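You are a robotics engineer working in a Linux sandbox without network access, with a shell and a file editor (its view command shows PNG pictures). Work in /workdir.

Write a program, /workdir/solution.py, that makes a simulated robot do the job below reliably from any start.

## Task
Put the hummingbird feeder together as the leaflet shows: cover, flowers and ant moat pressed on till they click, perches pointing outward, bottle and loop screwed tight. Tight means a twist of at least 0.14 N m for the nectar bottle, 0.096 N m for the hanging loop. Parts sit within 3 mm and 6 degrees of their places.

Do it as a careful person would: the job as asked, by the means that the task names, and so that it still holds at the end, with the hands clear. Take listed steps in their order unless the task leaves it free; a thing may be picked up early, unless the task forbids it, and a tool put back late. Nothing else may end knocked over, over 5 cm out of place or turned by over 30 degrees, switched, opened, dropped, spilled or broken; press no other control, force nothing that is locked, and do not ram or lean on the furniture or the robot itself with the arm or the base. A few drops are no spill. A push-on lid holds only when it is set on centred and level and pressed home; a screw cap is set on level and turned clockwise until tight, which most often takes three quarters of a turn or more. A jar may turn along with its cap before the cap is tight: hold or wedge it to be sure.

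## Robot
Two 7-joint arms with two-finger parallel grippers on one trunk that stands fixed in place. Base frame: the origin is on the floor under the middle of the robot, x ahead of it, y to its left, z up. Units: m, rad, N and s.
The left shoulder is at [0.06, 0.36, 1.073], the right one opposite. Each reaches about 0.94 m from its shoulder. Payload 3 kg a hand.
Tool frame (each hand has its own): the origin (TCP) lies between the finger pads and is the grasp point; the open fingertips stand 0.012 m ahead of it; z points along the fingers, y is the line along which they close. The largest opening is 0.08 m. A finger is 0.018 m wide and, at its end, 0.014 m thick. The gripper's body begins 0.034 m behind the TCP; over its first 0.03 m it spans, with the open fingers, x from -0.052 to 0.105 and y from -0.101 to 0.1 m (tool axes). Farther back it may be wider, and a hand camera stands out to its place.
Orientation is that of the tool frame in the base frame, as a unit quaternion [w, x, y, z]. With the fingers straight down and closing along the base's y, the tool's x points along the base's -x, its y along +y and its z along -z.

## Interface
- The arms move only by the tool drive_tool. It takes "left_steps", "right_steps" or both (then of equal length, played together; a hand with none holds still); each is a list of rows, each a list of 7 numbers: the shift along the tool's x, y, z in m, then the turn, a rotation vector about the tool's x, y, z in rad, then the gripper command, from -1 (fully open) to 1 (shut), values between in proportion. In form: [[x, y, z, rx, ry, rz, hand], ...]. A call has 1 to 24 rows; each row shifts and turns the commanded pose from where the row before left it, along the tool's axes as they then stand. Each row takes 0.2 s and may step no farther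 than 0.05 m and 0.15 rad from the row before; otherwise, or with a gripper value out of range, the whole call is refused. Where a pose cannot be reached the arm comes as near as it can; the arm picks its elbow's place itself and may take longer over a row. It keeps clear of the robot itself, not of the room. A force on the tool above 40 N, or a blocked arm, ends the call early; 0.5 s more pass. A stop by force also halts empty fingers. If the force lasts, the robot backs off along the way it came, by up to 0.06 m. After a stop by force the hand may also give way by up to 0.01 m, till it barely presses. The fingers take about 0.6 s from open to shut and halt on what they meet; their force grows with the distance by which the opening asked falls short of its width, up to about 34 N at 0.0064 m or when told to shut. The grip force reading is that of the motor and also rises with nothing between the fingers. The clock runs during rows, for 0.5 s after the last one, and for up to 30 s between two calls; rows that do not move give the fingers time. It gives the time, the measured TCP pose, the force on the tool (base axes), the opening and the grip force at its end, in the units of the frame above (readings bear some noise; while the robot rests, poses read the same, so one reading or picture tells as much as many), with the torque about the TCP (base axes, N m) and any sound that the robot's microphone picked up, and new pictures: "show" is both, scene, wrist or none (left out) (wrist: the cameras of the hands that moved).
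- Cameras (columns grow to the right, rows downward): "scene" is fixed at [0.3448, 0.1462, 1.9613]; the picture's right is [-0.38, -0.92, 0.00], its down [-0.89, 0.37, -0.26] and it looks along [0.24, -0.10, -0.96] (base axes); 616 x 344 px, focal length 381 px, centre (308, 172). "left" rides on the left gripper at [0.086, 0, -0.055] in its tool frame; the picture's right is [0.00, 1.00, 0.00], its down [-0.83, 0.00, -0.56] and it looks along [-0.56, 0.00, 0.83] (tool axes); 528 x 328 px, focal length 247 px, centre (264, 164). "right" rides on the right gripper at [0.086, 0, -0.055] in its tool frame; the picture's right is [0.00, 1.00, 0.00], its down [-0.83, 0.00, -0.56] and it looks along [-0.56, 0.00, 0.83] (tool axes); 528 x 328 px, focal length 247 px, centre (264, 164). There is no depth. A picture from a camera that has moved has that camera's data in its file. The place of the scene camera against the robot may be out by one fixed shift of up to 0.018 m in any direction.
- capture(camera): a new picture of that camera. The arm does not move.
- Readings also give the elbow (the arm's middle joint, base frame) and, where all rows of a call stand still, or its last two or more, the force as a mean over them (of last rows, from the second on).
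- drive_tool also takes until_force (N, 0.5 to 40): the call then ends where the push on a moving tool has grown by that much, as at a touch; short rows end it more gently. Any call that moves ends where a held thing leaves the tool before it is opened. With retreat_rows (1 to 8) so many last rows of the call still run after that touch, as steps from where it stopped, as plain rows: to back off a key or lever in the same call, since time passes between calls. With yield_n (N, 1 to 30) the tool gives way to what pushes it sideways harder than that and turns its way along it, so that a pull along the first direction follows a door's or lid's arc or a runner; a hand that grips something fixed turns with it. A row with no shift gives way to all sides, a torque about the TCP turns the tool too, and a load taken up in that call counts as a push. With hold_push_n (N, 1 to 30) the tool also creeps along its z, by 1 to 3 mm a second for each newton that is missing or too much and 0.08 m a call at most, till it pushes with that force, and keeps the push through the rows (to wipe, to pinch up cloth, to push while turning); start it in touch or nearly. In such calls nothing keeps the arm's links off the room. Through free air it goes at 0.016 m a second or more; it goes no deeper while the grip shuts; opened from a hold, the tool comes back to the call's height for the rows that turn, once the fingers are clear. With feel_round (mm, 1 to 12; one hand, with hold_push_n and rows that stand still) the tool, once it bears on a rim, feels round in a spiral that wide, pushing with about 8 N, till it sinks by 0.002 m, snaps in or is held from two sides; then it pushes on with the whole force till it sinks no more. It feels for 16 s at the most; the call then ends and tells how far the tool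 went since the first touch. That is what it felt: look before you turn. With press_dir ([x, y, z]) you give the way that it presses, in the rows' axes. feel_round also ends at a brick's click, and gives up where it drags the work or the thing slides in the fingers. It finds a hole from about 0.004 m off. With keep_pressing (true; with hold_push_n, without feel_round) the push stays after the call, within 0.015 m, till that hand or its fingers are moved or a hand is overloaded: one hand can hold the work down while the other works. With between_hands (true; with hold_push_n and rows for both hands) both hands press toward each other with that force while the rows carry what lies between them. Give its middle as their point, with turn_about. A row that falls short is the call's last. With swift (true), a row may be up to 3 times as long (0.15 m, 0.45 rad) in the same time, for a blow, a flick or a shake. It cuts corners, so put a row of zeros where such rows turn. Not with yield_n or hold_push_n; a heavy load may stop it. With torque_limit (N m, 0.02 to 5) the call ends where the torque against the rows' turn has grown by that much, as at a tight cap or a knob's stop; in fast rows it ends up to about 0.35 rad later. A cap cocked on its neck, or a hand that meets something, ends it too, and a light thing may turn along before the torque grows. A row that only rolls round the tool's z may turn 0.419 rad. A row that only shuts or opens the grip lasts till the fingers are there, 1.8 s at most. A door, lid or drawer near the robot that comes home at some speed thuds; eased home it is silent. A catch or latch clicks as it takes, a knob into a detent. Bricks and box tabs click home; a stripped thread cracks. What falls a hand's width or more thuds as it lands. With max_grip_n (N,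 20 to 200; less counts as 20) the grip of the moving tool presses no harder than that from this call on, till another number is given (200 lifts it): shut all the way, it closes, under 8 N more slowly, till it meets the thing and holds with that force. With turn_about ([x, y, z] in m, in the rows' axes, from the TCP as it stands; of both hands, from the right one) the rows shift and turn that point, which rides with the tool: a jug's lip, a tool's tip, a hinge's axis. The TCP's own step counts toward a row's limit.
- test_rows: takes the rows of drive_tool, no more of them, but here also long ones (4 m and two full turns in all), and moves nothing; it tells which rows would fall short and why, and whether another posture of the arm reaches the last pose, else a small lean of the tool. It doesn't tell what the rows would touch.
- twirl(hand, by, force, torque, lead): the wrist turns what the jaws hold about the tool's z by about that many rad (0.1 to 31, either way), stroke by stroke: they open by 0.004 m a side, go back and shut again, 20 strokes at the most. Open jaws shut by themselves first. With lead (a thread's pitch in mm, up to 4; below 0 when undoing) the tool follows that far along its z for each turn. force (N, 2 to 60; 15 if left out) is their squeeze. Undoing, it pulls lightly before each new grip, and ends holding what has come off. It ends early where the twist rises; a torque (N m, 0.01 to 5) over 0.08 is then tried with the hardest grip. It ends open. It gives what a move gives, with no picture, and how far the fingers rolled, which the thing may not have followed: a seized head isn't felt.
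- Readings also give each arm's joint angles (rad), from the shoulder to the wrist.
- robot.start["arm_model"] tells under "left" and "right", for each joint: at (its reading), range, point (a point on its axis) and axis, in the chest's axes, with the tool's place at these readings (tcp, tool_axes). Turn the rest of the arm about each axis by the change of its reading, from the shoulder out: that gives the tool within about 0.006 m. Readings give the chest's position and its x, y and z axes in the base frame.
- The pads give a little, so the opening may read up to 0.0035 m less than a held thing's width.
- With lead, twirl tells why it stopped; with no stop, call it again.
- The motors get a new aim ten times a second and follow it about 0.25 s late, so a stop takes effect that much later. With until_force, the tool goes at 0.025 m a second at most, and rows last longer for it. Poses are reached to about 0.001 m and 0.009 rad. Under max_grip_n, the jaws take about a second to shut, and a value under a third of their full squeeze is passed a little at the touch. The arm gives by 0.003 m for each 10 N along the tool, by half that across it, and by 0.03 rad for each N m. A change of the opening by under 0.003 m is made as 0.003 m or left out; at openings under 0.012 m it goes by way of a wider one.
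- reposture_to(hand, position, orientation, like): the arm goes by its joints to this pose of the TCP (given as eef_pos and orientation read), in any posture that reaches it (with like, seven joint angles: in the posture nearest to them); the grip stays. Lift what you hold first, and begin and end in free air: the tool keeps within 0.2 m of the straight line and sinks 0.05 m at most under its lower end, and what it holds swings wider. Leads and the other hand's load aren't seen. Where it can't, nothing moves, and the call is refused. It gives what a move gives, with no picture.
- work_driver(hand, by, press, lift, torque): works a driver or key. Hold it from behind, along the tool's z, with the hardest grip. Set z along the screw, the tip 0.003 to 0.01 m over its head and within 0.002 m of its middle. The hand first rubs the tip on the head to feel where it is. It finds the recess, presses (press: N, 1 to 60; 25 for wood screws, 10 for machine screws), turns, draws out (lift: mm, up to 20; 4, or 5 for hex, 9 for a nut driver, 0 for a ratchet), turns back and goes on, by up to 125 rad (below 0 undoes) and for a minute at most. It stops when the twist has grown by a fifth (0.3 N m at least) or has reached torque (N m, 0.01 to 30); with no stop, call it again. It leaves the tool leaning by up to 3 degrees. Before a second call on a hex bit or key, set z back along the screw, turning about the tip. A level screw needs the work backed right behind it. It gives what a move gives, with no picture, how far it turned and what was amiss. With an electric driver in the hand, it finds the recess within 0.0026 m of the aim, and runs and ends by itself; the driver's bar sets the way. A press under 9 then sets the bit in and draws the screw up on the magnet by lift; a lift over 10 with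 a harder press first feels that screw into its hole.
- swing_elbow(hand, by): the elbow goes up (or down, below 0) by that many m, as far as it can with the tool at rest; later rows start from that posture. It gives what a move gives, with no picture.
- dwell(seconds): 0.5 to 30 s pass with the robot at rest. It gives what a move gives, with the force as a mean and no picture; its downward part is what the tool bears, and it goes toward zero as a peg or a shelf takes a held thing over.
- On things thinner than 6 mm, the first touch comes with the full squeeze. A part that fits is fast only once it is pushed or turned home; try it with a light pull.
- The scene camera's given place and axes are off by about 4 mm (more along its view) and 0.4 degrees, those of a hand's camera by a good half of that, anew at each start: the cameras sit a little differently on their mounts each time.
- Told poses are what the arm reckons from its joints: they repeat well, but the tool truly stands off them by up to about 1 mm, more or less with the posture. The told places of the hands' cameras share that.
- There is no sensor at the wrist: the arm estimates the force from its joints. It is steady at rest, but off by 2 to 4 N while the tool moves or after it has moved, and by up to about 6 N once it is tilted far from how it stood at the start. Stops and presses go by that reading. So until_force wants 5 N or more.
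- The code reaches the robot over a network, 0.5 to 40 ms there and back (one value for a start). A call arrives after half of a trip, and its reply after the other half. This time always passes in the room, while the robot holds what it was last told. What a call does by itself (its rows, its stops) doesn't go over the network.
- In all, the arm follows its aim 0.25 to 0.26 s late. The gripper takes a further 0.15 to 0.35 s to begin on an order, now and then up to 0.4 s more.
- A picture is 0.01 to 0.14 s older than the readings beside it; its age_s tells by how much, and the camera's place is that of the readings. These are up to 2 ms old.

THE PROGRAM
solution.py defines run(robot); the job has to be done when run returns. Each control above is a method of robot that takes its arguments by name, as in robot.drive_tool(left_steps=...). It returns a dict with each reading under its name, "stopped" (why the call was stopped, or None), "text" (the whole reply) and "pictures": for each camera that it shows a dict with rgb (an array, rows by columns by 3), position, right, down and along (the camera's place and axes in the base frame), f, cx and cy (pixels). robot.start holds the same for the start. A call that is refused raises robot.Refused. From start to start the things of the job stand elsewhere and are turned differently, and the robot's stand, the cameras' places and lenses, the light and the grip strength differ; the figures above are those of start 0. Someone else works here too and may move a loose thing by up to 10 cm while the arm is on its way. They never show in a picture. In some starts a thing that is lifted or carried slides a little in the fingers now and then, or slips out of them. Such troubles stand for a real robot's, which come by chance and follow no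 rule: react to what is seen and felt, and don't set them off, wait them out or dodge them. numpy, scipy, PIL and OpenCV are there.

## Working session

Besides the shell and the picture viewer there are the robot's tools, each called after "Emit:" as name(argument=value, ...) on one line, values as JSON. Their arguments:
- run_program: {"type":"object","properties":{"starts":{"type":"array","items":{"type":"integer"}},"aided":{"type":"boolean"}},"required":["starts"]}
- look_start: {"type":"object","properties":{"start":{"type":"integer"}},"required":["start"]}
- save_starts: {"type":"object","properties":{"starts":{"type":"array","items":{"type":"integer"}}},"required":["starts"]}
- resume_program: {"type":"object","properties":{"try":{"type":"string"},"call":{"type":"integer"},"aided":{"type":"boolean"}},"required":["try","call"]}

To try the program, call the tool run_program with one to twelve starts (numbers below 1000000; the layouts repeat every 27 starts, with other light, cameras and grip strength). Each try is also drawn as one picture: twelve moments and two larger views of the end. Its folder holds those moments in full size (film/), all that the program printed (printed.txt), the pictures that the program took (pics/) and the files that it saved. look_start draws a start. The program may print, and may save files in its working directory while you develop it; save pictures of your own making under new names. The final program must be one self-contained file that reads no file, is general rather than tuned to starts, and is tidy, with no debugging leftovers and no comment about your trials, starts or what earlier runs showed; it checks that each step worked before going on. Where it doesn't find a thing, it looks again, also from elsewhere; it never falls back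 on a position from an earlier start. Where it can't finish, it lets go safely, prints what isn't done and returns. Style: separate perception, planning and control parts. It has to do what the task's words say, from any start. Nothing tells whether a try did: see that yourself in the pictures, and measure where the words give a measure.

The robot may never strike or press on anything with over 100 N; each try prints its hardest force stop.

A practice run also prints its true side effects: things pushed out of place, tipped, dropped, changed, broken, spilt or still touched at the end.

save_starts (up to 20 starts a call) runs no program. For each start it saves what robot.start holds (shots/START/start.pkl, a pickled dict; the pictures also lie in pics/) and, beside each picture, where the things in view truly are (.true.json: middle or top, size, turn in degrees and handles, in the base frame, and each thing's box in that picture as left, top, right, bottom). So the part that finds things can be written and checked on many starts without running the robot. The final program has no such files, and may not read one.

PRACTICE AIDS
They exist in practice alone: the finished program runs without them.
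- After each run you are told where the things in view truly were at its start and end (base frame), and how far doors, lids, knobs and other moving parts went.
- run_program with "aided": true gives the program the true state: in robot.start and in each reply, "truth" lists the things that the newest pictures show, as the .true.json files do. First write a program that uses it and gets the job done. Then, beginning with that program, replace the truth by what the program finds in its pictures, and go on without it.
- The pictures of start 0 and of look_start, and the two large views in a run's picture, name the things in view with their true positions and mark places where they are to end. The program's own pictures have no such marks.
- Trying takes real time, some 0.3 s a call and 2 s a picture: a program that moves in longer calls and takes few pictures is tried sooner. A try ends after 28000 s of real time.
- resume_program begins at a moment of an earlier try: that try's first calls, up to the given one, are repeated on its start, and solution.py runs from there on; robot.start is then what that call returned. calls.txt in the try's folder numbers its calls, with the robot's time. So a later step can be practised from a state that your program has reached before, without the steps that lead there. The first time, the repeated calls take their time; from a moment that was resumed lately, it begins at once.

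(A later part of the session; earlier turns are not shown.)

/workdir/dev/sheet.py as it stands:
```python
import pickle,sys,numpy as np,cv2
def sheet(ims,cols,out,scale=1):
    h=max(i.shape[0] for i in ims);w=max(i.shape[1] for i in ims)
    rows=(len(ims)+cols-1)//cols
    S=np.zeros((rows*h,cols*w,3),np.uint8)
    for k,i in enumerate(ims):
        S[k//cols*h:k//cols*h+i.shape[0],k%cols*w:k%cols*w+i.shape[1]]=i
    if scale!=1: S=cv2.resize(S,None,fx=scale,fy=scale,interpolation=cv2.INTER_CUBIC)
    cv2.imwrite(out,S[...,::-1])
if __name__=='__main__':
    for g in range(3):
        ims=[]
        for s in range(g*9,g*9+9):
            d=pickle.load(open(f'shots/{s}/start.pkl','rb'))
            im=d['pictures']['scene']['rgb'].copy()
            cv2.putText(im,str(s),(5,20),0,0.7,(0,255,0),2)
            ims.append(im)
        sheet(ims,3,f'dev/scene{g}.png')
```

View /workdir/dev/scene0.png

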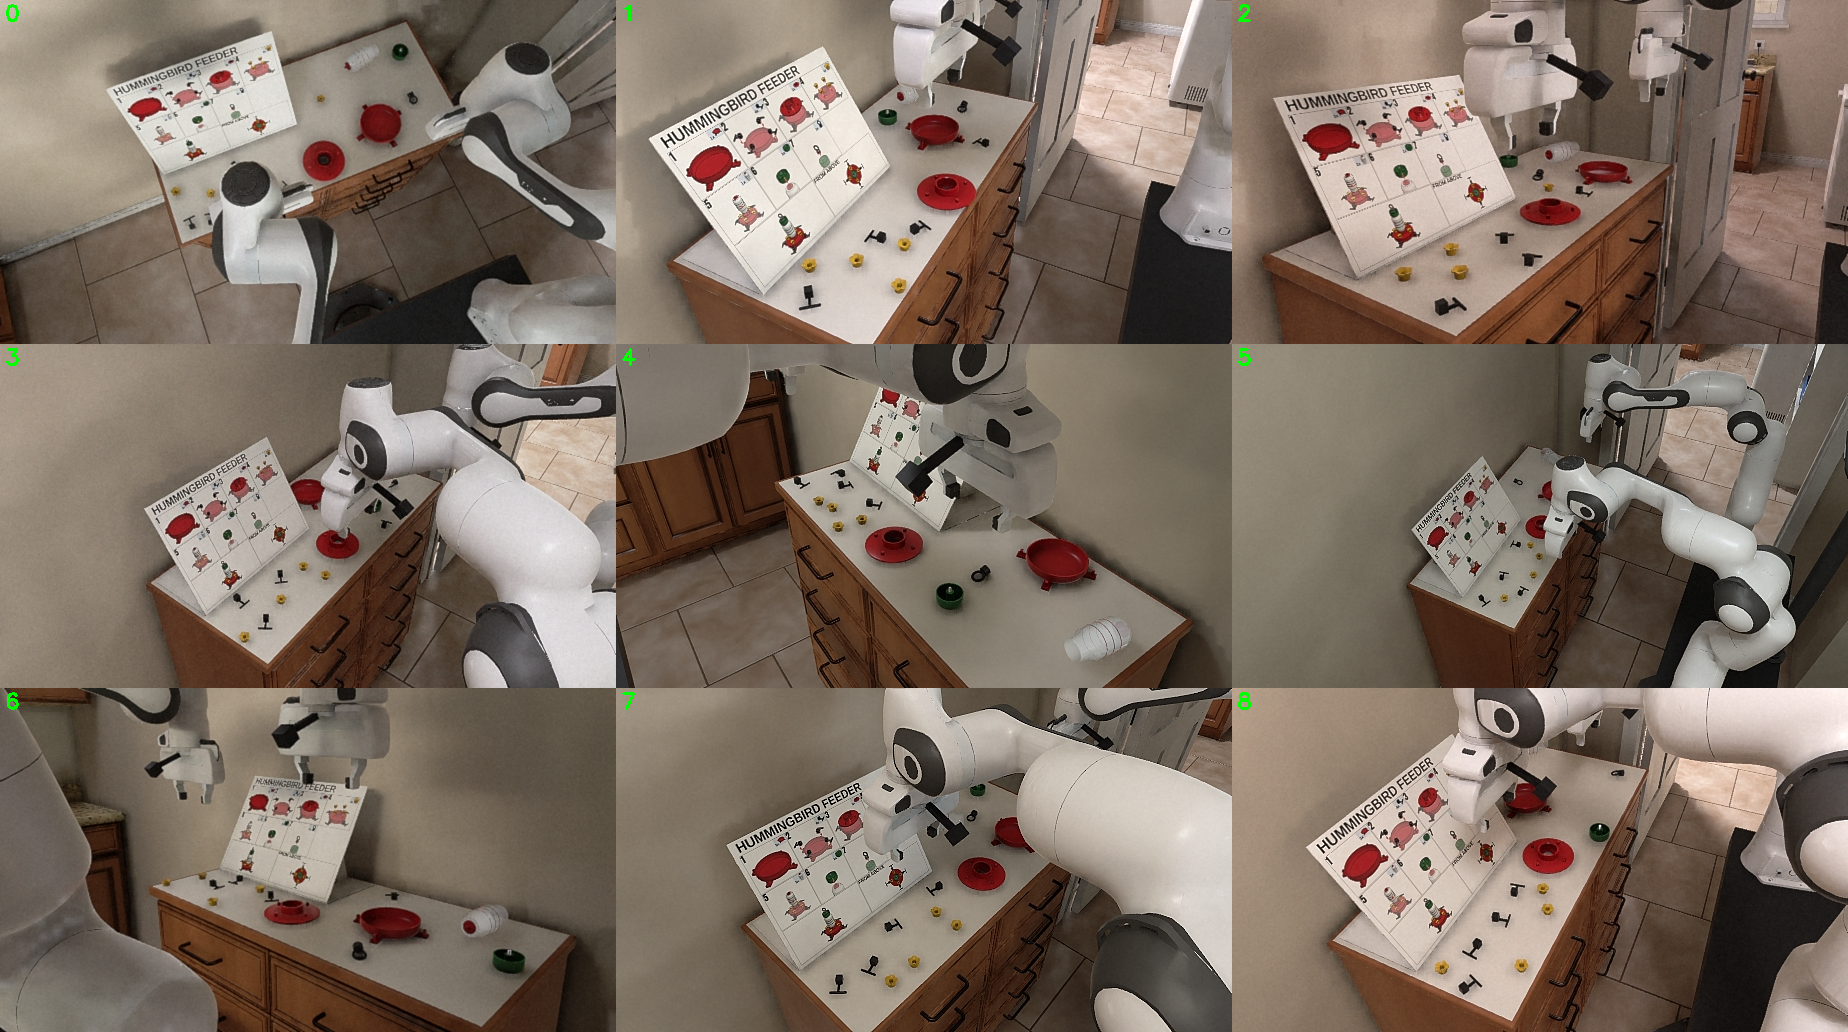

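```bash
cd /workdir; cat > dev/lib0.py <<'E'
import numpy as np, pickle, math
from scipy.spatial.transform import Rotation as Rot
DOWN=np.array([[-1.,0,0],[0,1,0],[0,0,-1]])
def Rz(a): return Rot.from_rotvec([0,0,a]).as_matrix()
def Ry(a): return Rot.from_rotvec([0,a,0]).as_matrix()
def Rx(a): return Rot.from_rotvec([a,0,0]).as_matrix()
def q2m(q): return Rot.from_quat([q[1],q[2],q[3],q[0]]).as_matrix()
CAM=np.array([0.086,0,-0.055]); ALONG=np.array([-0.562,0,0.827])
class Bot:
    def __init__(s,robot):
        s.r=robot; s.last=robot.start; s.grip={'left':-1,'right':-1}; s.n=0
    def pose(s,h): return np.array(s.last[h+'_eef_pos']),q2m(s.last[h+'_orientation'])
    def rows(s,p0,R0,p1,R1,g,step=0.04,turn=0.14):
        rv=Rot.from_matrix(R0.T@R1).as_rotvec()
        n=max(1,math.ceil(np.linalg.norm(p1-p0)/step),math.ceil(np.linalg.norm(rv)/turn))
        out=[];R=R0
        for i in range(n):
            out.append([*map(float,R.T@(p1-p0)/n),*map(float,rv/n),float(g)]); R=R@Rot.from_rotvec(rv/n).as_matrix()
        return out
    def drive(s,h,rows,**k):
        s.last=s.r.drive_tool(**{h+'_steps':rows},**k); return s.last
    def go(s,h,p,R,g=None,step=0.04,turn=0.14,**k):
        if g is not None: s.grip[h]=g
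        rows=s.rows(*s.pose(h),np.array(p,float),R,s.grip[h],step,turn)
        for i in range(0,len(rows),24):
            r=s.drive(h,rows[i:i+24],**k)
            if r['stopped']: print('STOP',r['stopped']); break
        pp,RR=s.pose(h)
        print(h,'go',np.round(p,4),'err',np.round((pp-p)*1000,1),np.round(np.degrees(Rot.from_matrix(RR@R.T).as_rotvec()),1),'q',s.last[h+'_joint angles'],'F',s.last[h+'_wrist_force'],'w',s.last[h+'_width'])
        return r
    def look(s,h,target,R,d):
        p=np.array(target)-R@(CAM+ALONG*d)
        s.go(h,p,R)
        return s.snap(h)
    def snap(s,c):
        r=s.r.capture(camera=c); s.n+=1
        pickle.dump(r,open(f'cap{s.n:03d}.pkl','wb'))
        return r
E
cat dev/lib0.py > solution.py; cat >> solution.py <<'E'
def run(robot):
    b=Bot(robot)
    print(robot.start.keys())
    T=robot.start['truth']
    L=np.array([0.87,0.21,1.018]); u=np.array([0.58,0,0.81])
    R=Ry(-0.36)@DOWN
    r=b.look('left',L+u*0.02,R,0.27)
    print(r.keys()); print(r['text'])
    print(b.last.keys()); print(b.last['text'])
    for v in (0.06,-0.02,-0.08):
        for y in (0.15,0.05,-0.05,-0.15):
            b.look('left',L+u*v+[0,y,0],R,0.15)
    b.go('left',[0.55,0.3,1.15],DOWN)
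E
```

```text
(no output)
```

Emit:
run_program(starts=[0], aided=true)

```text
start 0: the program ran to its end; ended at 26 s after 27 calls; force stops 0; side effects: none; picture: runs/004_start0/film.png
truly, at the start (base frame, m): feeder base middle [0.675, -0.231, 0.898], turned -169.0 degrees; feeder perch middle [0.603, 0.113, 0.893], turned -64.0 degrees; feeder perch middle [0.714, 0.215, 0.893], turned -162.0 degrees; feeder perch middle [0.598, 0.333, 0.893], turned -11.0 degrees; feeder perch middle [0.608, 0.389, 0.893], turned 5.0 degrees; feeder cover middle [0.635, -0.03, 0.898], turned 94.0 degrees; feeder flower middle [0.821, -0.099, 0.892], turned 127.0 degrees; feeder flower middle [0.652, 0.221, 0.892], turned -151.0 degrees; feeder flower middle [0.71, 0.4, 0.892], turned 16.0 degrees; feeder flower middle [0.666, 0.309, 0.892], turned 73.0 degrees; nectar bottle middle [0.894, -0.263, 0.913], turned -78.0 degrees; ant moat middle [0.874, -0.394, 0.902], turned 114.0 degrees; hanging loop middle [0.717, -0.363, 0.893], turned -82.0 degrees; feeder leaflet middle [0.87, 0.21, 1.018], turned -90.0 degrees; gift tag drawer middle [0.708, -0.243, 0.754], slid to 0.0 (shut 0.0, open 0.28)
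truly, at the end (base frame, m): feeder base middle [0.675, -0.231, 0.898], turned -169.0 degrees; feeder perch middle [0.603, 0.113, 0.893], turned -64.0 degrees; feeder perch middle [0.714, 0.215, 0.893], turned -162.0 degrees; feeder cover middle [0.635, -0.03, 0.898], turned 94.0 degrees; feeder flower middle [0.821, -0.099, 0.892], turned 127.0 degrees; feeder flower middle [0.652, 0.221, 0.892], turned -151.0 degrees; nectar bottle middle [0.894, -0.263, 0.913], turned -78.0 degrees; ant moat middle [0.874, -0.394, 0.902], turned 114.0 degrees; hanging loop middle [0.717, -0.363, 0.893], turned -82.0 degrees; feeder leaflet middle [0.87, 0.21, 1.018], turned -90.0 degrees; gift tag drawer middle [0.708, -0.243, 0.754], slid to 0.0 (shut 0.0, open 0.28); ribbon drawer middle [0.708, 0.203, 0.754], slid to 0.0 (shut 0.0, open 0.28)
truly, parts that move: gift tag drawer slides from 0 (shut) to 280 (open) mm: 0 at the start, 0 to 0 on the way, 0 at the end; ribbon drawer slides from 0 (shut) to 280 (open) mm: 0 at the start, 0 to 0 on the way, 0 at the end; balloon drawer slides from 0 (shut) to 280 (open) mm: 0 at the start, 0 to 0 on the way, 0 at the end
les: [0.148, 0.298, 0.093, 1.531, -0.131, 0.97, 0.288]
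left_elbow: [0.2291, 0.327, 1.3511]
right_eef_pos: [0.5274, -0.3205, 1.1388]
right_orientation: [0.0, 0.0, 1.0, 0.0]
right_wrist_force: [0.7, 0.2, -0.3]
right_ft_torque: [-0.05, 0.08, -0.05]
right_width: 0.0801
right_gripper_force: 0.1
right_joint angles: [0.009, -0.283, 0.068, 2.201, 0.021, 1.222, 0.068]
right_elbow: [0.0509, -0.354, 1.399]
left joints allow a turn about the tool's z of: [4.014, -1.745]
chest position: [0.0002, -0.0003, 1.0729]
chest axes: [[1.0, -0.0001, -0.0002], [0.0001, 1.0, 0.0], [0.0002, 0.0, 1.0]]
left go [0.8821 0.36   1.1318] err [-0.2  0.3  2. ] [-0.2 -0.1 -0.2] q [-0.031, 0.756, 0.056, 0.901, -0.04, 1.122, 0.01] F [1.8, 0.8, 1.9] w 0.0801
left go [0.8821 0.26   1.1318] err [ 0.7  0.8 -1.4] [ 0.  -0.2 -0.1] q [0.106, 0.805, 0.045, 0.824, -0.087, 1.152, 0.152] F [0.8, 1.5, 1.4] w 0.0801
left go [0.8821 0.16   1.1318] err [-1.3 31.  -1.5] [0.1 0.1 0. ] q [0.213, 1.002, 0.024, 0.469, -0.105, 1.321, 0.232] F [0.2, 2.3, 1.1] w 0.0801
left go [0.8821 0.06   1.1318] err [ -3.3 120.7  -2.1] [0.1 0.  0. ] q [0.232, 0.988, 0.009, 0.496, -0.094, 1.309, 0.244] F [-1.0, 2.6, 1.0] w 0.0801
left go [0.8357 0.36   1.067 ] err [-0.5 -2.4 -0. ] [0.1 0.1 0. ] q [0.065, 0.545, -0.077, 1.419, 0.051, 0.822, -0.021] F [-0.3, 1.6, 0.6] w 0.0801
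left go [0.8357 0.26   1.067 ] err [-0.1  2.6  0.4] [-0.1 -0.2  0.1] q [0.19, 0.567, -0.077, 1.384, -0.009, 0.829, 0.143] F [0.5, 0.0, 1.8] w 0.0801
left go [0.8357 0.16   1.067 ] err [ 0.  -1.4 -0.3] [-0.   0.1  0.2] q [0.321, 0.656, -0.073, 1.234, -0.063, 0.909, 0.304] F [1.9, 1.3, 0.8] w 0.0801
left go [0.8357 0.06   1.067 ] err [-0.3  0.2 -0.1] [ 0.   0.2 -0.2] q [0.431, 0.829, -0.07, 0.937, -0.094, 1.049, 0.422] F [1.1, 1.3, -0.6] w 0.0801
left go [0.8009 0.36   1.0184] err [0.2 0.4 0.6] [-0.2 -0.1 -0. ] q [0.049, 0.473, -0.058, 1.663, 0.049, 0.646, -0.031] F [0.2, 1.1, 1.5] w 0.0801
left go [0.8009 0.26   1.0184] err [-0.4 -0.4 -0.6] [0.2 0.  0. ] q [0.201, 0.494, -0.07, 1.63, -0.035, 0.661, 0.169] F [1.6, 1.3, 1.1] w 0.0801
left go [0.8009 0.16   1.0184] err [ 0.  0. -0.] [0.2 0.  0. ] q [0.335, 0.564, -0.072, 1.511, -0.094, 0.723, 0.342] F [1.0, 1.1, 0.7] w 0.0801
left go [0.8009 0.06   1.0184] err [ 0.1  0.2 -0. ] [0.2 0.  0. ] q [0.457, 0.689, -0.072, 1.299, -0.134, 0.829, 0.487] F [0.1, 2.0, 1.4] w 0.0801
left go [0.55 0.3  1.15] err [ 0.9  0.8 -2.1] [-0.3 -0.3  0.1] q [0.257, -0.211, -0.127, 2.107, -0.023, 1.237, 0.14] F [1.1, 2.2, 0.1] w 0.0801
```

```bash
cd /workdir; ls runs/004_start0 runs/004_start0/pics | head -60; head -c 5000 runs/004_start0/printed.txt; cat runs/004_start0/calls.txt | head -8; python3 - <<'E'
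import sys;sys.path.insert(0,'dev')
from sheet import sheet
import cv2,glob
fs=sorted(glob.glob('runs/004_start0/pics/*left.png'));print(fs)
ims=[cv2.imread(f)[...,::-1] for f in fs]
sheet(ims[-13:][:1],1,'dev/a.png',3)
sheet(ims[-12:],4,'dev/b.png',1)
E
```

```text
runs/004_start0:
calls.txt
cap001.pkl
cap002.pkl
cap003.pkl
cap004.pkl
cap005.pkl
cap006.pkl
cap007.pkl
cap008.pkl
cap009.pkl
cap010.pkl
cap011.pkl
cap012.pkl
cap013.pkl
film
film.png
pics
printed.txt
solution.py

runs/004_start0/pics:
000_left.json
000_left.png
000_right.json
000_right.png
000_scene.json
000_scene.png
002_left.json
002_left.png
004_left.json
004_left.png
007_left.json
007_left.png
009_left.json
009_left.png
011_left.json
011_left.png
013_left.json
013_left.png
016_left.json
016_left.png
018_left.json
018_left.png
020_left.json
020_left.png
023_left.json
023_left.png
025_left.json
025_left.png
027_left.json
027_left.png
029_left.json
029_left.png
dict_keys(['stopped', 'text', 'clock', 'left_eef_pos', 'left_orientation', 'left_wrist_force', 'left_ft_torque', 'left_width', 'left_gripper_force', 'left_joint angles', 'left_elbow', 'right_eef_pos', 'right_orientation', 'right_wrist_force', 'right_ft_torque', 'right_width', 'right_gripper_force', 'right_joint angles', 'right_elbow', 'chest position', 'chest axes', 'truth', 'pictures', 'arm_model'])
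left go [0.7608 0.21   1.1685] err [ 0.4 -0.5 -0.6] [0.1 0.2 0. ] q [0.148, 0.298, 0.093, 1.531, -0.131, 0.97, 0.288] F [0.2, 1.7, 0.8] w 0.0801
dict_keys(['stopped', 'text', 'taken', 'truth', 'pictures'])
taken
dict_keys(['stopped', 'text', 'clock', 'left_eef_pos', 'left_orientation', 'left_wrist_force', 'left_ft_torque', 'left_width', 'left_gripper_force', 'left_joint angles', 'left_elbow', 'right_eef_pos', 'right_orientation', 'right_wrist_force', 'right_ft_torque', 'right_width', 'right_gripper_force', 'right_joint angles', 'right_elbow', "left joints allow a turn about the tool's z of", 'chest position', 'chest axes', 'truth', 'pictures'])
clock: 2.1
left_eef_pos: [0.7612, 0.2095, 1.1679]
left_orientation: [0.177, 0.0, 0.984, 0.001]
left_wrist_force: [0.2, 1.7, 0.8]
left_ft_torque: [-0.19, -0.09, 0.09]
left_width: 0.0801
left_gripper_force: 0.0
left_joint angles: [0.148, 0.298, 0.093, 1.531, -0.131, 0.97, 0.288]
left_elbow: [0.2291, 0.327, 1.3511]
right_eef_pos: [0.5274, -0.3205, 1.1388]
right_orientation: [0.0, 0.0, 1.0, 0.0]
right_wrist_force: [0.7, 0.2, -0.3]
right_ft_torque: [-0.05, 0.08, -0.05]
right_width: 0.0801
right_gripper_force: 0.1
right_joint angles: [0.009, -0.283, 0.068, 2.201, 0.021, 1.222, 0.068]
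right_elbow: [0.0509, -0.354, 1.399]
left joints allow a turn about the tool's z of: [4.014, -1.745]
chest position: [0.0002, -0.0003, 1.0729]
chest axes: [[1.0, -0.0001, -0.0002], [0.0001, 1.0, 0.0], [0.0002, 0.0, 1.0]]
left go [0.8821 0.36   1.1318] err [-0.2  0.3  2. ] [-0.2 -0.1 -0.2] q [-0.031, 0.756, 0.056, 0.901, -0.04, 1.122, 0.01] F [1.8, 0.8, 1.9] w 0.0801
left go [0.8821 0.26   1.1318] err [ 0.7  0.8 -1.4] [ 0.  -0.2 -0.1] q [0.106, 0.805, 0.045, 0.824, -0.087, 1.152, 0.152] F [0.8, 1.5, 1.4] w 0.0801
left go [0.8821 0.16   1.1318] err [-1.3 31.  -1.5] [0.1 0.1 0. ] q [0.213, 1.002, 0.024, 0.469, -0.105, 1.321, 0.232] F [0.2, 2.3, 1.1] w 0.0801
left go [0.8821 0.06   1.1318] err [ -3.3 120.7  -2.1] [0.1 0.  0. ] q [0.232, 0.988, 0.009, 0.496, -0.094, 1.309, 0.244] F [-1.0, 2.6, 1.0] w 0.0801
left go [0.8357 0.36   1.067 ] err [-0.5 -2.4 -0. ] [0.1 0.1 0. ] q [0.065, 0.545, -0.077, 1.419, 0.051, 0.822, -0.021] F [-0.3, 1.6, 0.6] w 0.0801
left go [0.8357 0.26   1.067 ] err [-0.1  2.6  0.4] [-0.1 -0.2  0.1] q [0.19, 0.567, -0.077, 1.384, -0.009, 0.829, 0.143] F [0.5, 0.0, 1.8] w 0.0801
left go [0.8357 0.16   1.067 ] err [ 0.  -1.4 -0.3] [-0.   0.1  0.2] q [0.321, 0.656, -0.073, 1.234, -0.063, 0.909, 0.304] F [1.9, 1.3, 0.8] w 0.0801
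left go [0.8357 0.06   1.067 ] err [-0.3  0.2 -0.1] [ 0.   0.2 -0.2] q [0.431, 0.829, -0.07, 0.937, -0.094, 1.049, 0.422] F [1.1, 1.3, -0.6] w 0.0801
left go [0.8009 0.36   1.0184] err [0.2 0.4 0.6] [-0.2 -0.1 -0. ] q [0.049, 0.473, -0.058, 1.663, 0.049, 0.646, -0.031] F [0.2, 1.1, 1.5] w 0.0801
left go [0.8009 0.26   1.0184] err [-0.4 -0.4 -0.6] [0.2 0.  0. ] q [0.201, 0.494, -0.07, 1.63, -0.035, 0.661, 0.169] F [1.6, 1.3, 1.1] w 0.0801
left go [0.8009 0.16   1.0184] err [ 0.  0. -0.] [0.2 0.  0. ] q [0.335, 0.564, -0.072, 1.511, -0.094, 0.723, 0.342] F [1.0, 1.1, 0.7] w 0.0801
left go [0.8009 0.06   1.0184] err [ 0.1  0.2 -0. ] [0.2 0.  0. ] q [0.457, 0.689, -0.072, 1.299, -0.134, 0.829, 0.487] F [0.1, 2.0, 1.4] w 0.0801
left go [0.55 0.3  1.15] err [ 0.9  0.8 -2.1] [-0.3 -0.3  0.1] q [0.257, -0.211, -0.127, 2.107, -0.023, 1.237, 0.14] F [1.1, 2.2, 0.1] w 0.0801
1 2.1 s drive_tool
2 2.1 s capture
3 3.7 s drive_tool
4 3.8 s capture
5 5.8 s drive_tool
6 5.8 s capture
7 7.1 s drive_tool
8 7.1 s capture
['runs/004_start0/pics/000_left.png', 'runs/004_start0/pics/002_left.png', 'runs/004_start0/pics/004_left.png', 'runs/004_start0/pics/007_left.png', 'runs/004_start0/pics/009_left.png', 'runs/004_start0/pics/011_left.png', 'runs/004_start0/pics/013_left.png', 'runs/004_start0/pics/016_left.png', 'runs/004_start0/pics/018_left.png', 'runs/004_start0/pics/020_left.png', 'runs/004_start0/pics/023_left.png', 'runs/004_start0/pics/025_left.png', 'runs/004_start0/pics/027_left.png', 'runs/004_start0/pics/029_left.png']
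```

View /workdir/dev/a.png

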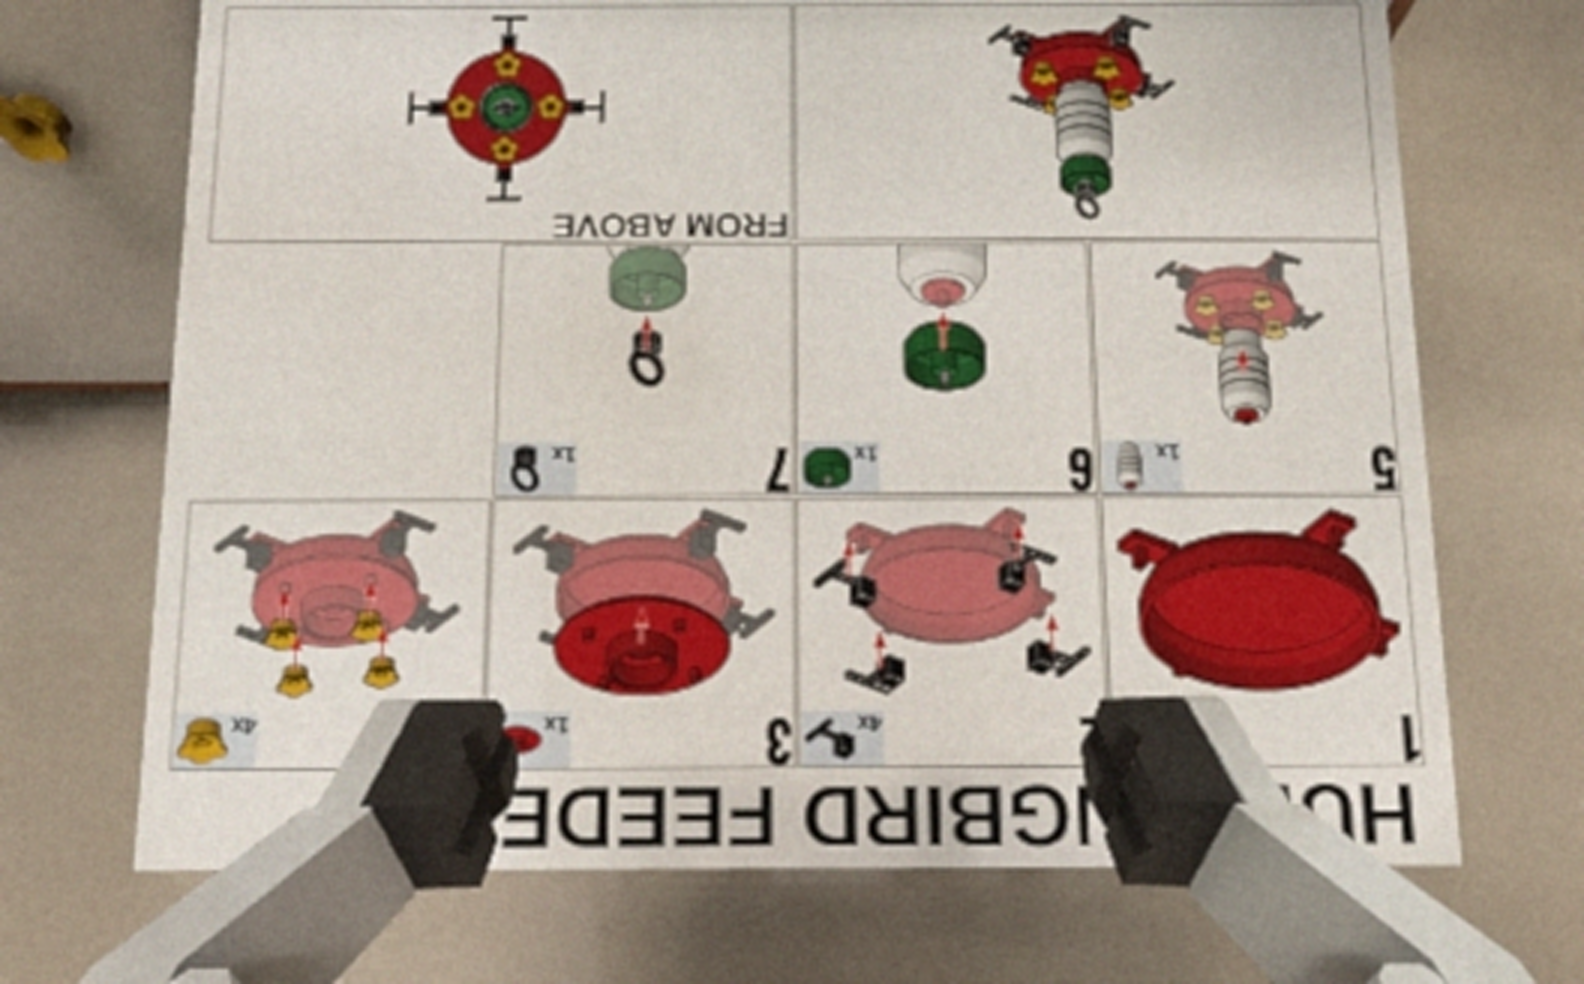

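```bash
cd /workdir; python3 - <<'E'
import sys;sys.path.insert(0,'dev')
from sheet import sheet
import cv2,glob
fs=sorted(glob.glob('runs/004_start0/pics/*left.png'))
ims=[cv2.imread(f)[::-1,::-1,::-1] for f in fs][-12:]
sheet([ims[0],ims[2],ims[4],ims[6],ims[8],ims[10]],2,'dev/b.png',1.8)
E
```

```text
(no output)
```

View /workdir/dev/b.png

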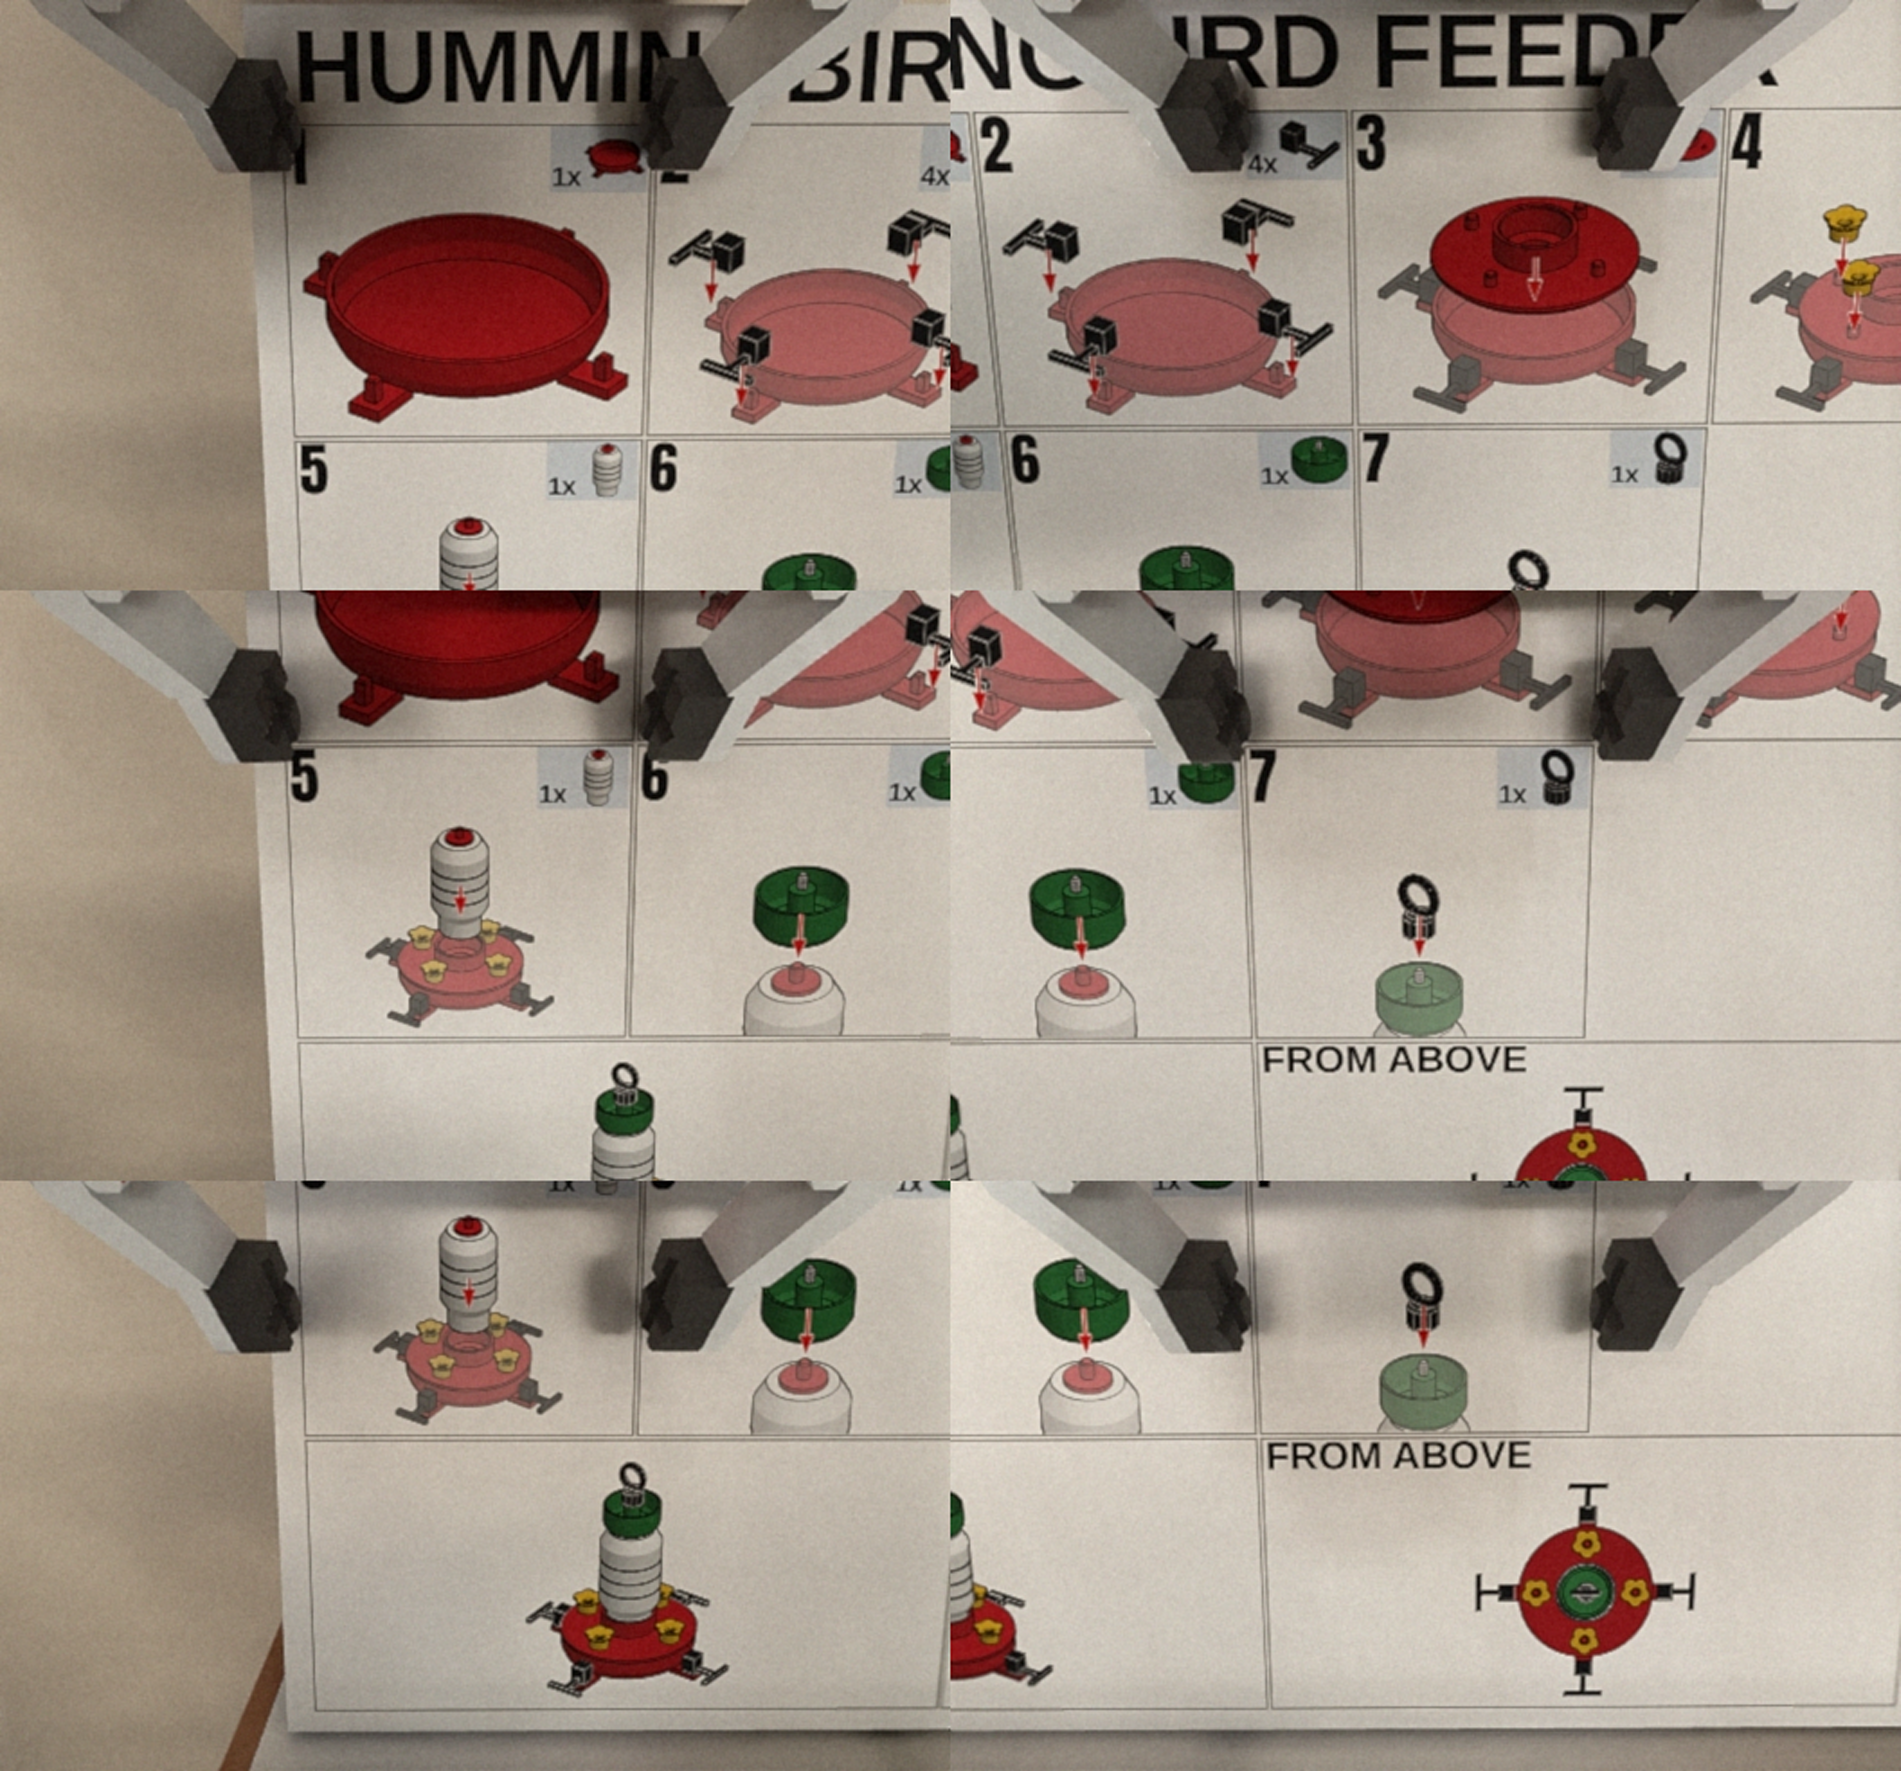

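```bash
cd /workdir; cat dev/lib0.py > solution.py; cat >> solution.py <<'E'
def run(robot):
    b=Bot(robot)
    def multi(h,t,d,views):
        for yaw,tilt in views:
            R=Rz(np.radians(yaw))@Ry(np.radians(tilt))@DOWN
            p,R0=b.pose(h)
            b.look(h,t,R,d)
    V=[(-90,0),(-45,0),(0,0),(45,0),(90,0),(0,30),(0,-25)]
    b.go('right',[0.55,-0.3,1.05],DOWN)
    multi('right',[0.675,-0.231,0.895],0.17,V)
    multi('right',[0.717,-0.363,0.895],0.125,[(-90,0),(-45,0),(0,0),(45,0),(90,0),(0,30),(0,-30)])
    b.go('right',[0.7,-0.3,1.0],DOWN)
    multi('right',[0.874,-0.394,0.905],0.16,[(0,-20),(0,-35),(30,-20),(-30,-20)])
    multi('right',[0.894,-0.263,0.913],0.18,[(0,-20),(0,-35),(-45,-20),(45,-20)])
    b.go('right',[0.65,-0.2,1.05],DOWN)
    multi('right',[0.635,-0.03,0.895],0.16,V)
    b.go('right',[0.55,-0.35,1.1],DOWN)
    b.go('left',[0.55,0.15,1.0],DOWN)
    multi('left',[0.603,0.113,0.893],0.115,[(-90,0),(-45,0),(0,0),(45,0),(90,0),(0,30),(0,-30)])
    multi('left',[0.652,0.221,0.893],0.115,[(-90,0),(-45,0),(0,0),(45,0),(90,0),(0,30),(0,-30)])
    b.go('left',[0.55,0.3,1.15],DOWN)
E
```

```text
(no output)
```

Emit:
run_program(starts=[0], aided=true)

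```text
start 0: the program ran to its end; ended at 106 s after 92 calls; force stops 0; side effects: none; picture: runs/005_start0/film.png
truly, at the start (base frame, m): feeder base middle [0.675, -0.231, 0.898], turned -169.0 degrees; feeder perch middle [0.603, 0.113, 0.893], turned -64.0 degrees; feeder perch middle [0.714, 0.215, 0.893], turned -162.0 degrees; feeder perch middle [0.598, 0.333, 0.893], turned -11.0 degrees; feeder perch middle [0.608, 0.389, 0.893], turned 5.0 degrees; feeder cover middle [0.635, -0.03, 0.898], turned 94.0 degrees; feeder flower middle [0.821, -0.099, 0.892], turned 127.0 degrees; feeder flower middle [0.652, 0.221, 0.892], turned -151.0 degrees; feeder flower middle [0.71, 0.4, 0.892], turned 16.0 degrees; feeder flower middle [0.666, 0.309, 0.892], turned 73.0 degrees; nectar bottle middle [0.894, -0.263, 0.913], turned -78.0 degrees; ant moat middle [0.874, -0.394, 0.902], turned 114.0 degrees; hanging loop middle [0.717, -0.363, 0.893], turned -82.0 degrees; feeder leaflet middle [0.87, 0.21, 1.018], turned -90.0 degrees; gift tag drawer middle [0.708, -0.243, 0.754], slid to 0.0 (shut 0.0, open 0.28)
truly, at the end (base frame, m): feeder base middle [0.675, -0.231, 0.898], turned -169.0 degrees; feeder perch middle [0.603, 0.113, 0.893], turned -64.0 degrees; feeder perch middle [0.714, 0.215, 0.893], turned -162.0 degrees; feeder cover middle [0.635, -0.03, 0.898], turned 94.0 degrees; feeder flower middle [0.821, -0.099, 0.892], turned 127.0 degrees; feeder flower middle [0.652, 0.221, 0.892], turned -151.0 degrees; feeder flower middle [0.71, 0.4, 0.892], turned 16.0 degrees; feeder flower middle [0.666, 0.309, 0.892], turned 73.0 degrees; nectar bottle middle [0.894, -0.263, 0.913], turned -78.0 degrees; ant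 moat middle [0.874, -0.394, 0.902], turned 114.0 degrees; hanging loop middle [0.717, -0.363, 0.893], turned -82.0 degrees; feeder leaflet middle [0.87, 0.21, 1.018], turned -90.0 degrees; gift tag drawer middle [0.708, -0.243, 0.754], slid to 0.0 (shut 0.0, open 0.28); ribbon drawer middle [0.708, 0.203, 0.754], slid to 0.0 (shut 0.0, open 0.28)
truly, parts that move: gift tag drawer slides from 0 (shut) to 280 (open) mm: 0 at the start, 0 to 0 on the way, 0 at the end; streamer drawer slides from 0 (shut) to 280 (open) mm: 0 at the start, 0 to 0 on the way, 0 at the end; ribbon drawer slides from 0 (shut) to 280 (open) mm: 0 at the start, 0 to 0 on the way, 0 at the end; balloon drawer slides from 0 (shut) to 280 (open) mm: 0 at the start, 0 to 0 on the way, 0 at the end
ight go [ 0.55 -0.35  1.1 ] err [1.4 0.2 0.1] [ 0.5 -0.1  0.3] q [0.26, -0.195, -0.229, 2.21, -0.042, 1.121, 0.049] F [-0.2, -0.6, -1.9] w 0.0801
left go [0.55 0.15 1.  ] err [ 0.2 -0.6  0.4] [0.1 0.1 0. ] q [0.223, 0.044, 0.183, 2.21, -0.01, 0.892, 0.412] F [0.6, 0.4, -0.5] w 0.0801
left go [0.603  0.0916 0.9331] err [-0.2  0.7  0.2] [ 0.3  0.  -0.3] q [0.159, 0.353, 0.316, 1.99, -0.152, 0.824, -1.016] F [0.5, 1.1, 1.1] w 0.0801
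left go [0.6181 0.0979 0.9331] err [-0.5  0.  -0.2] [-0.4  0.   0.2] q [0.251, 0.37, 0.197, 1.951, -0.087, 0.829, -0.286] F [0.6, 0.0, 0.2] w 0.0801
left go [0.6244 0.113  0.9331] err [ 0.4 -0.2 -0.3] [-0.1  0.   0. ] q [0.34, 0.367, 0.077, 1.95, -0.033, 0.827, 0.435] F [-0.6, 0.7, 0.5] w 0.0801
left go [0.6181 0.1281 0.9331] err [-0.6  0.1  0.7] [ 0.2 -0.2  0.2] q [0.433, 0.33, -0.04, 2.002, 0.012, 0.81, 1.175] F [-0.5, 1.0, -0.3] w 0.0801
left go [0.603  0.1344 0.9331] err [ 0.8 -0.1 -0.5] [-0.2 -0.1  0.1] q [0.529, 0.295, -0.141, 2.061, 0.061, 0.787, 1.923] F [1.5, 1.2, 0.6] w 0.0801
left go [0.6416 0.113  0.917 ] err [-0.8  1.1  0.2] [-0.1  0.1 -0.1] q [0.244, 0.744, 0.14, 1.335, 0.091, 1.56, 0.346] F [0.2, 0.6, 0.6] w 0.0801
left go [0.6015 0.113  0.9384] err [-0.3 -1.2 -0.4] [ 0.3 -0.  -0.3] q [0.611, 0.225, -0.229, 2.297, -0.817, 0.202, 1.162] F [1.3, 1.3, 1.0] w 0.0801
left go [0.652  0.1996 0.9331] err [-0.2  0.6  0.2] [-0.   0.3 -0. ] q [-0.112, 0.386, 0.4, 1.955, -0.195, 0.843, -1.178] F [1.5, 0.5, 0.2] w 0.0801
left go [0.6671 0.2059 0.9331] err [0.5 0.4 0.5] [-0.2 -0.2  0.3] q [-0.002, 0.401, 0.267, 1.908, -0.134, 0.845, -0.443] F [-0.6, 0.2, 0.3] w 0.0801
left go [0.6734 0.221  0.9331] err [-0.1 -0.5  0.3] [ 0.1 -0.3 -0.1] q [0.096, 0.398, 0.138, 1.901, -0.075, 0.841, 0.271] F [0.9, 0.0, 0.3] w 0.0801
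left go [0.6671 0.2361 0.9331] err [-0.5  0.5 -0.8] [0.2 0.1 0. ] q [0.19, 0.374, 0.012, 1.937, -0.01, 0.833, 0.995] F [1.5, 1.2, 0.0] w 0.0801
left go [0.652  0.2424 0.9331] err [ 0.7 -0.6 -0. ] [-0.2 -0.1  0. ] q [0.291, 0.332, -0.099, 2.0, 0.051, 0.808, 1.733] F [1.7, 0.4, 0.8] w 0.0801
left go [0.6906 0.221  0.917 ] err [-0.1  0.8 -0.1] [-0.1  0.   0. ] q [0.079, 0.829, 0.164, 1.187, -0.01, 1.646, 0.223] F [-0.7, 0.2, 0.8] w 0.0801
left go [0.6505 0.221  0.9384] err [-0.5 -1.1  0.2] [ 0.1 -0.  -0.2] q [0.33, 0.25, -0.157, 2.304, -0.611, 0.094, 0.778] F [1.8, 3.0, 0.0] w 0.0801
left go [0.55 0.3  1.15] err [ 0.6 -1.1  0.9] [ 0.  -0.1  0.1] q [0.12, -0.209, 0.003, 2.098, 0.002, 1.25, 0.126] F [0.7, 2.0, 0.0] w 0.0801
```

```bash
cd /workdir; cat > dev/caps.py <<'E'
import sys,pickle,glob,cv2,numpy as np
sys.path.insert(0,'/workdir/dev')
from sheet import sheet
def load(run):
    out=[]
    for f in sorted(glob.glob(f'/workdir/runs/{run}/cap*.pkl')):
        r=pickle.load(open(f,'rb')); out.append(list(r['pictures'].values())[0])
    return out
def crop(p,half,scale):
    im=p['rgb']; c=im[max(0,164-half):164+half,264-half:264+half]
    return cv2.resize(c,None,fx=scale,fy=scale,interpolation=cv2.INTER_CUBIC)[::-1,::-1]
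def gam(im,g=0.6): return (255*(im/255.)**g).astype(np.uint8)
E
python3 - <<'E'
import sys;sys.path.insert(0,'dev')
from caps import *
P=load('005_start0');print(len(P))
sheet([gam(crop(p,140,2),0.8) for p in P[0:7]][:6],3,'dev/a.png')
sheet([gam(crop(p,60,4)) for p in P[7:14]],4,'dev/b.png')
E
```

```text
43
```

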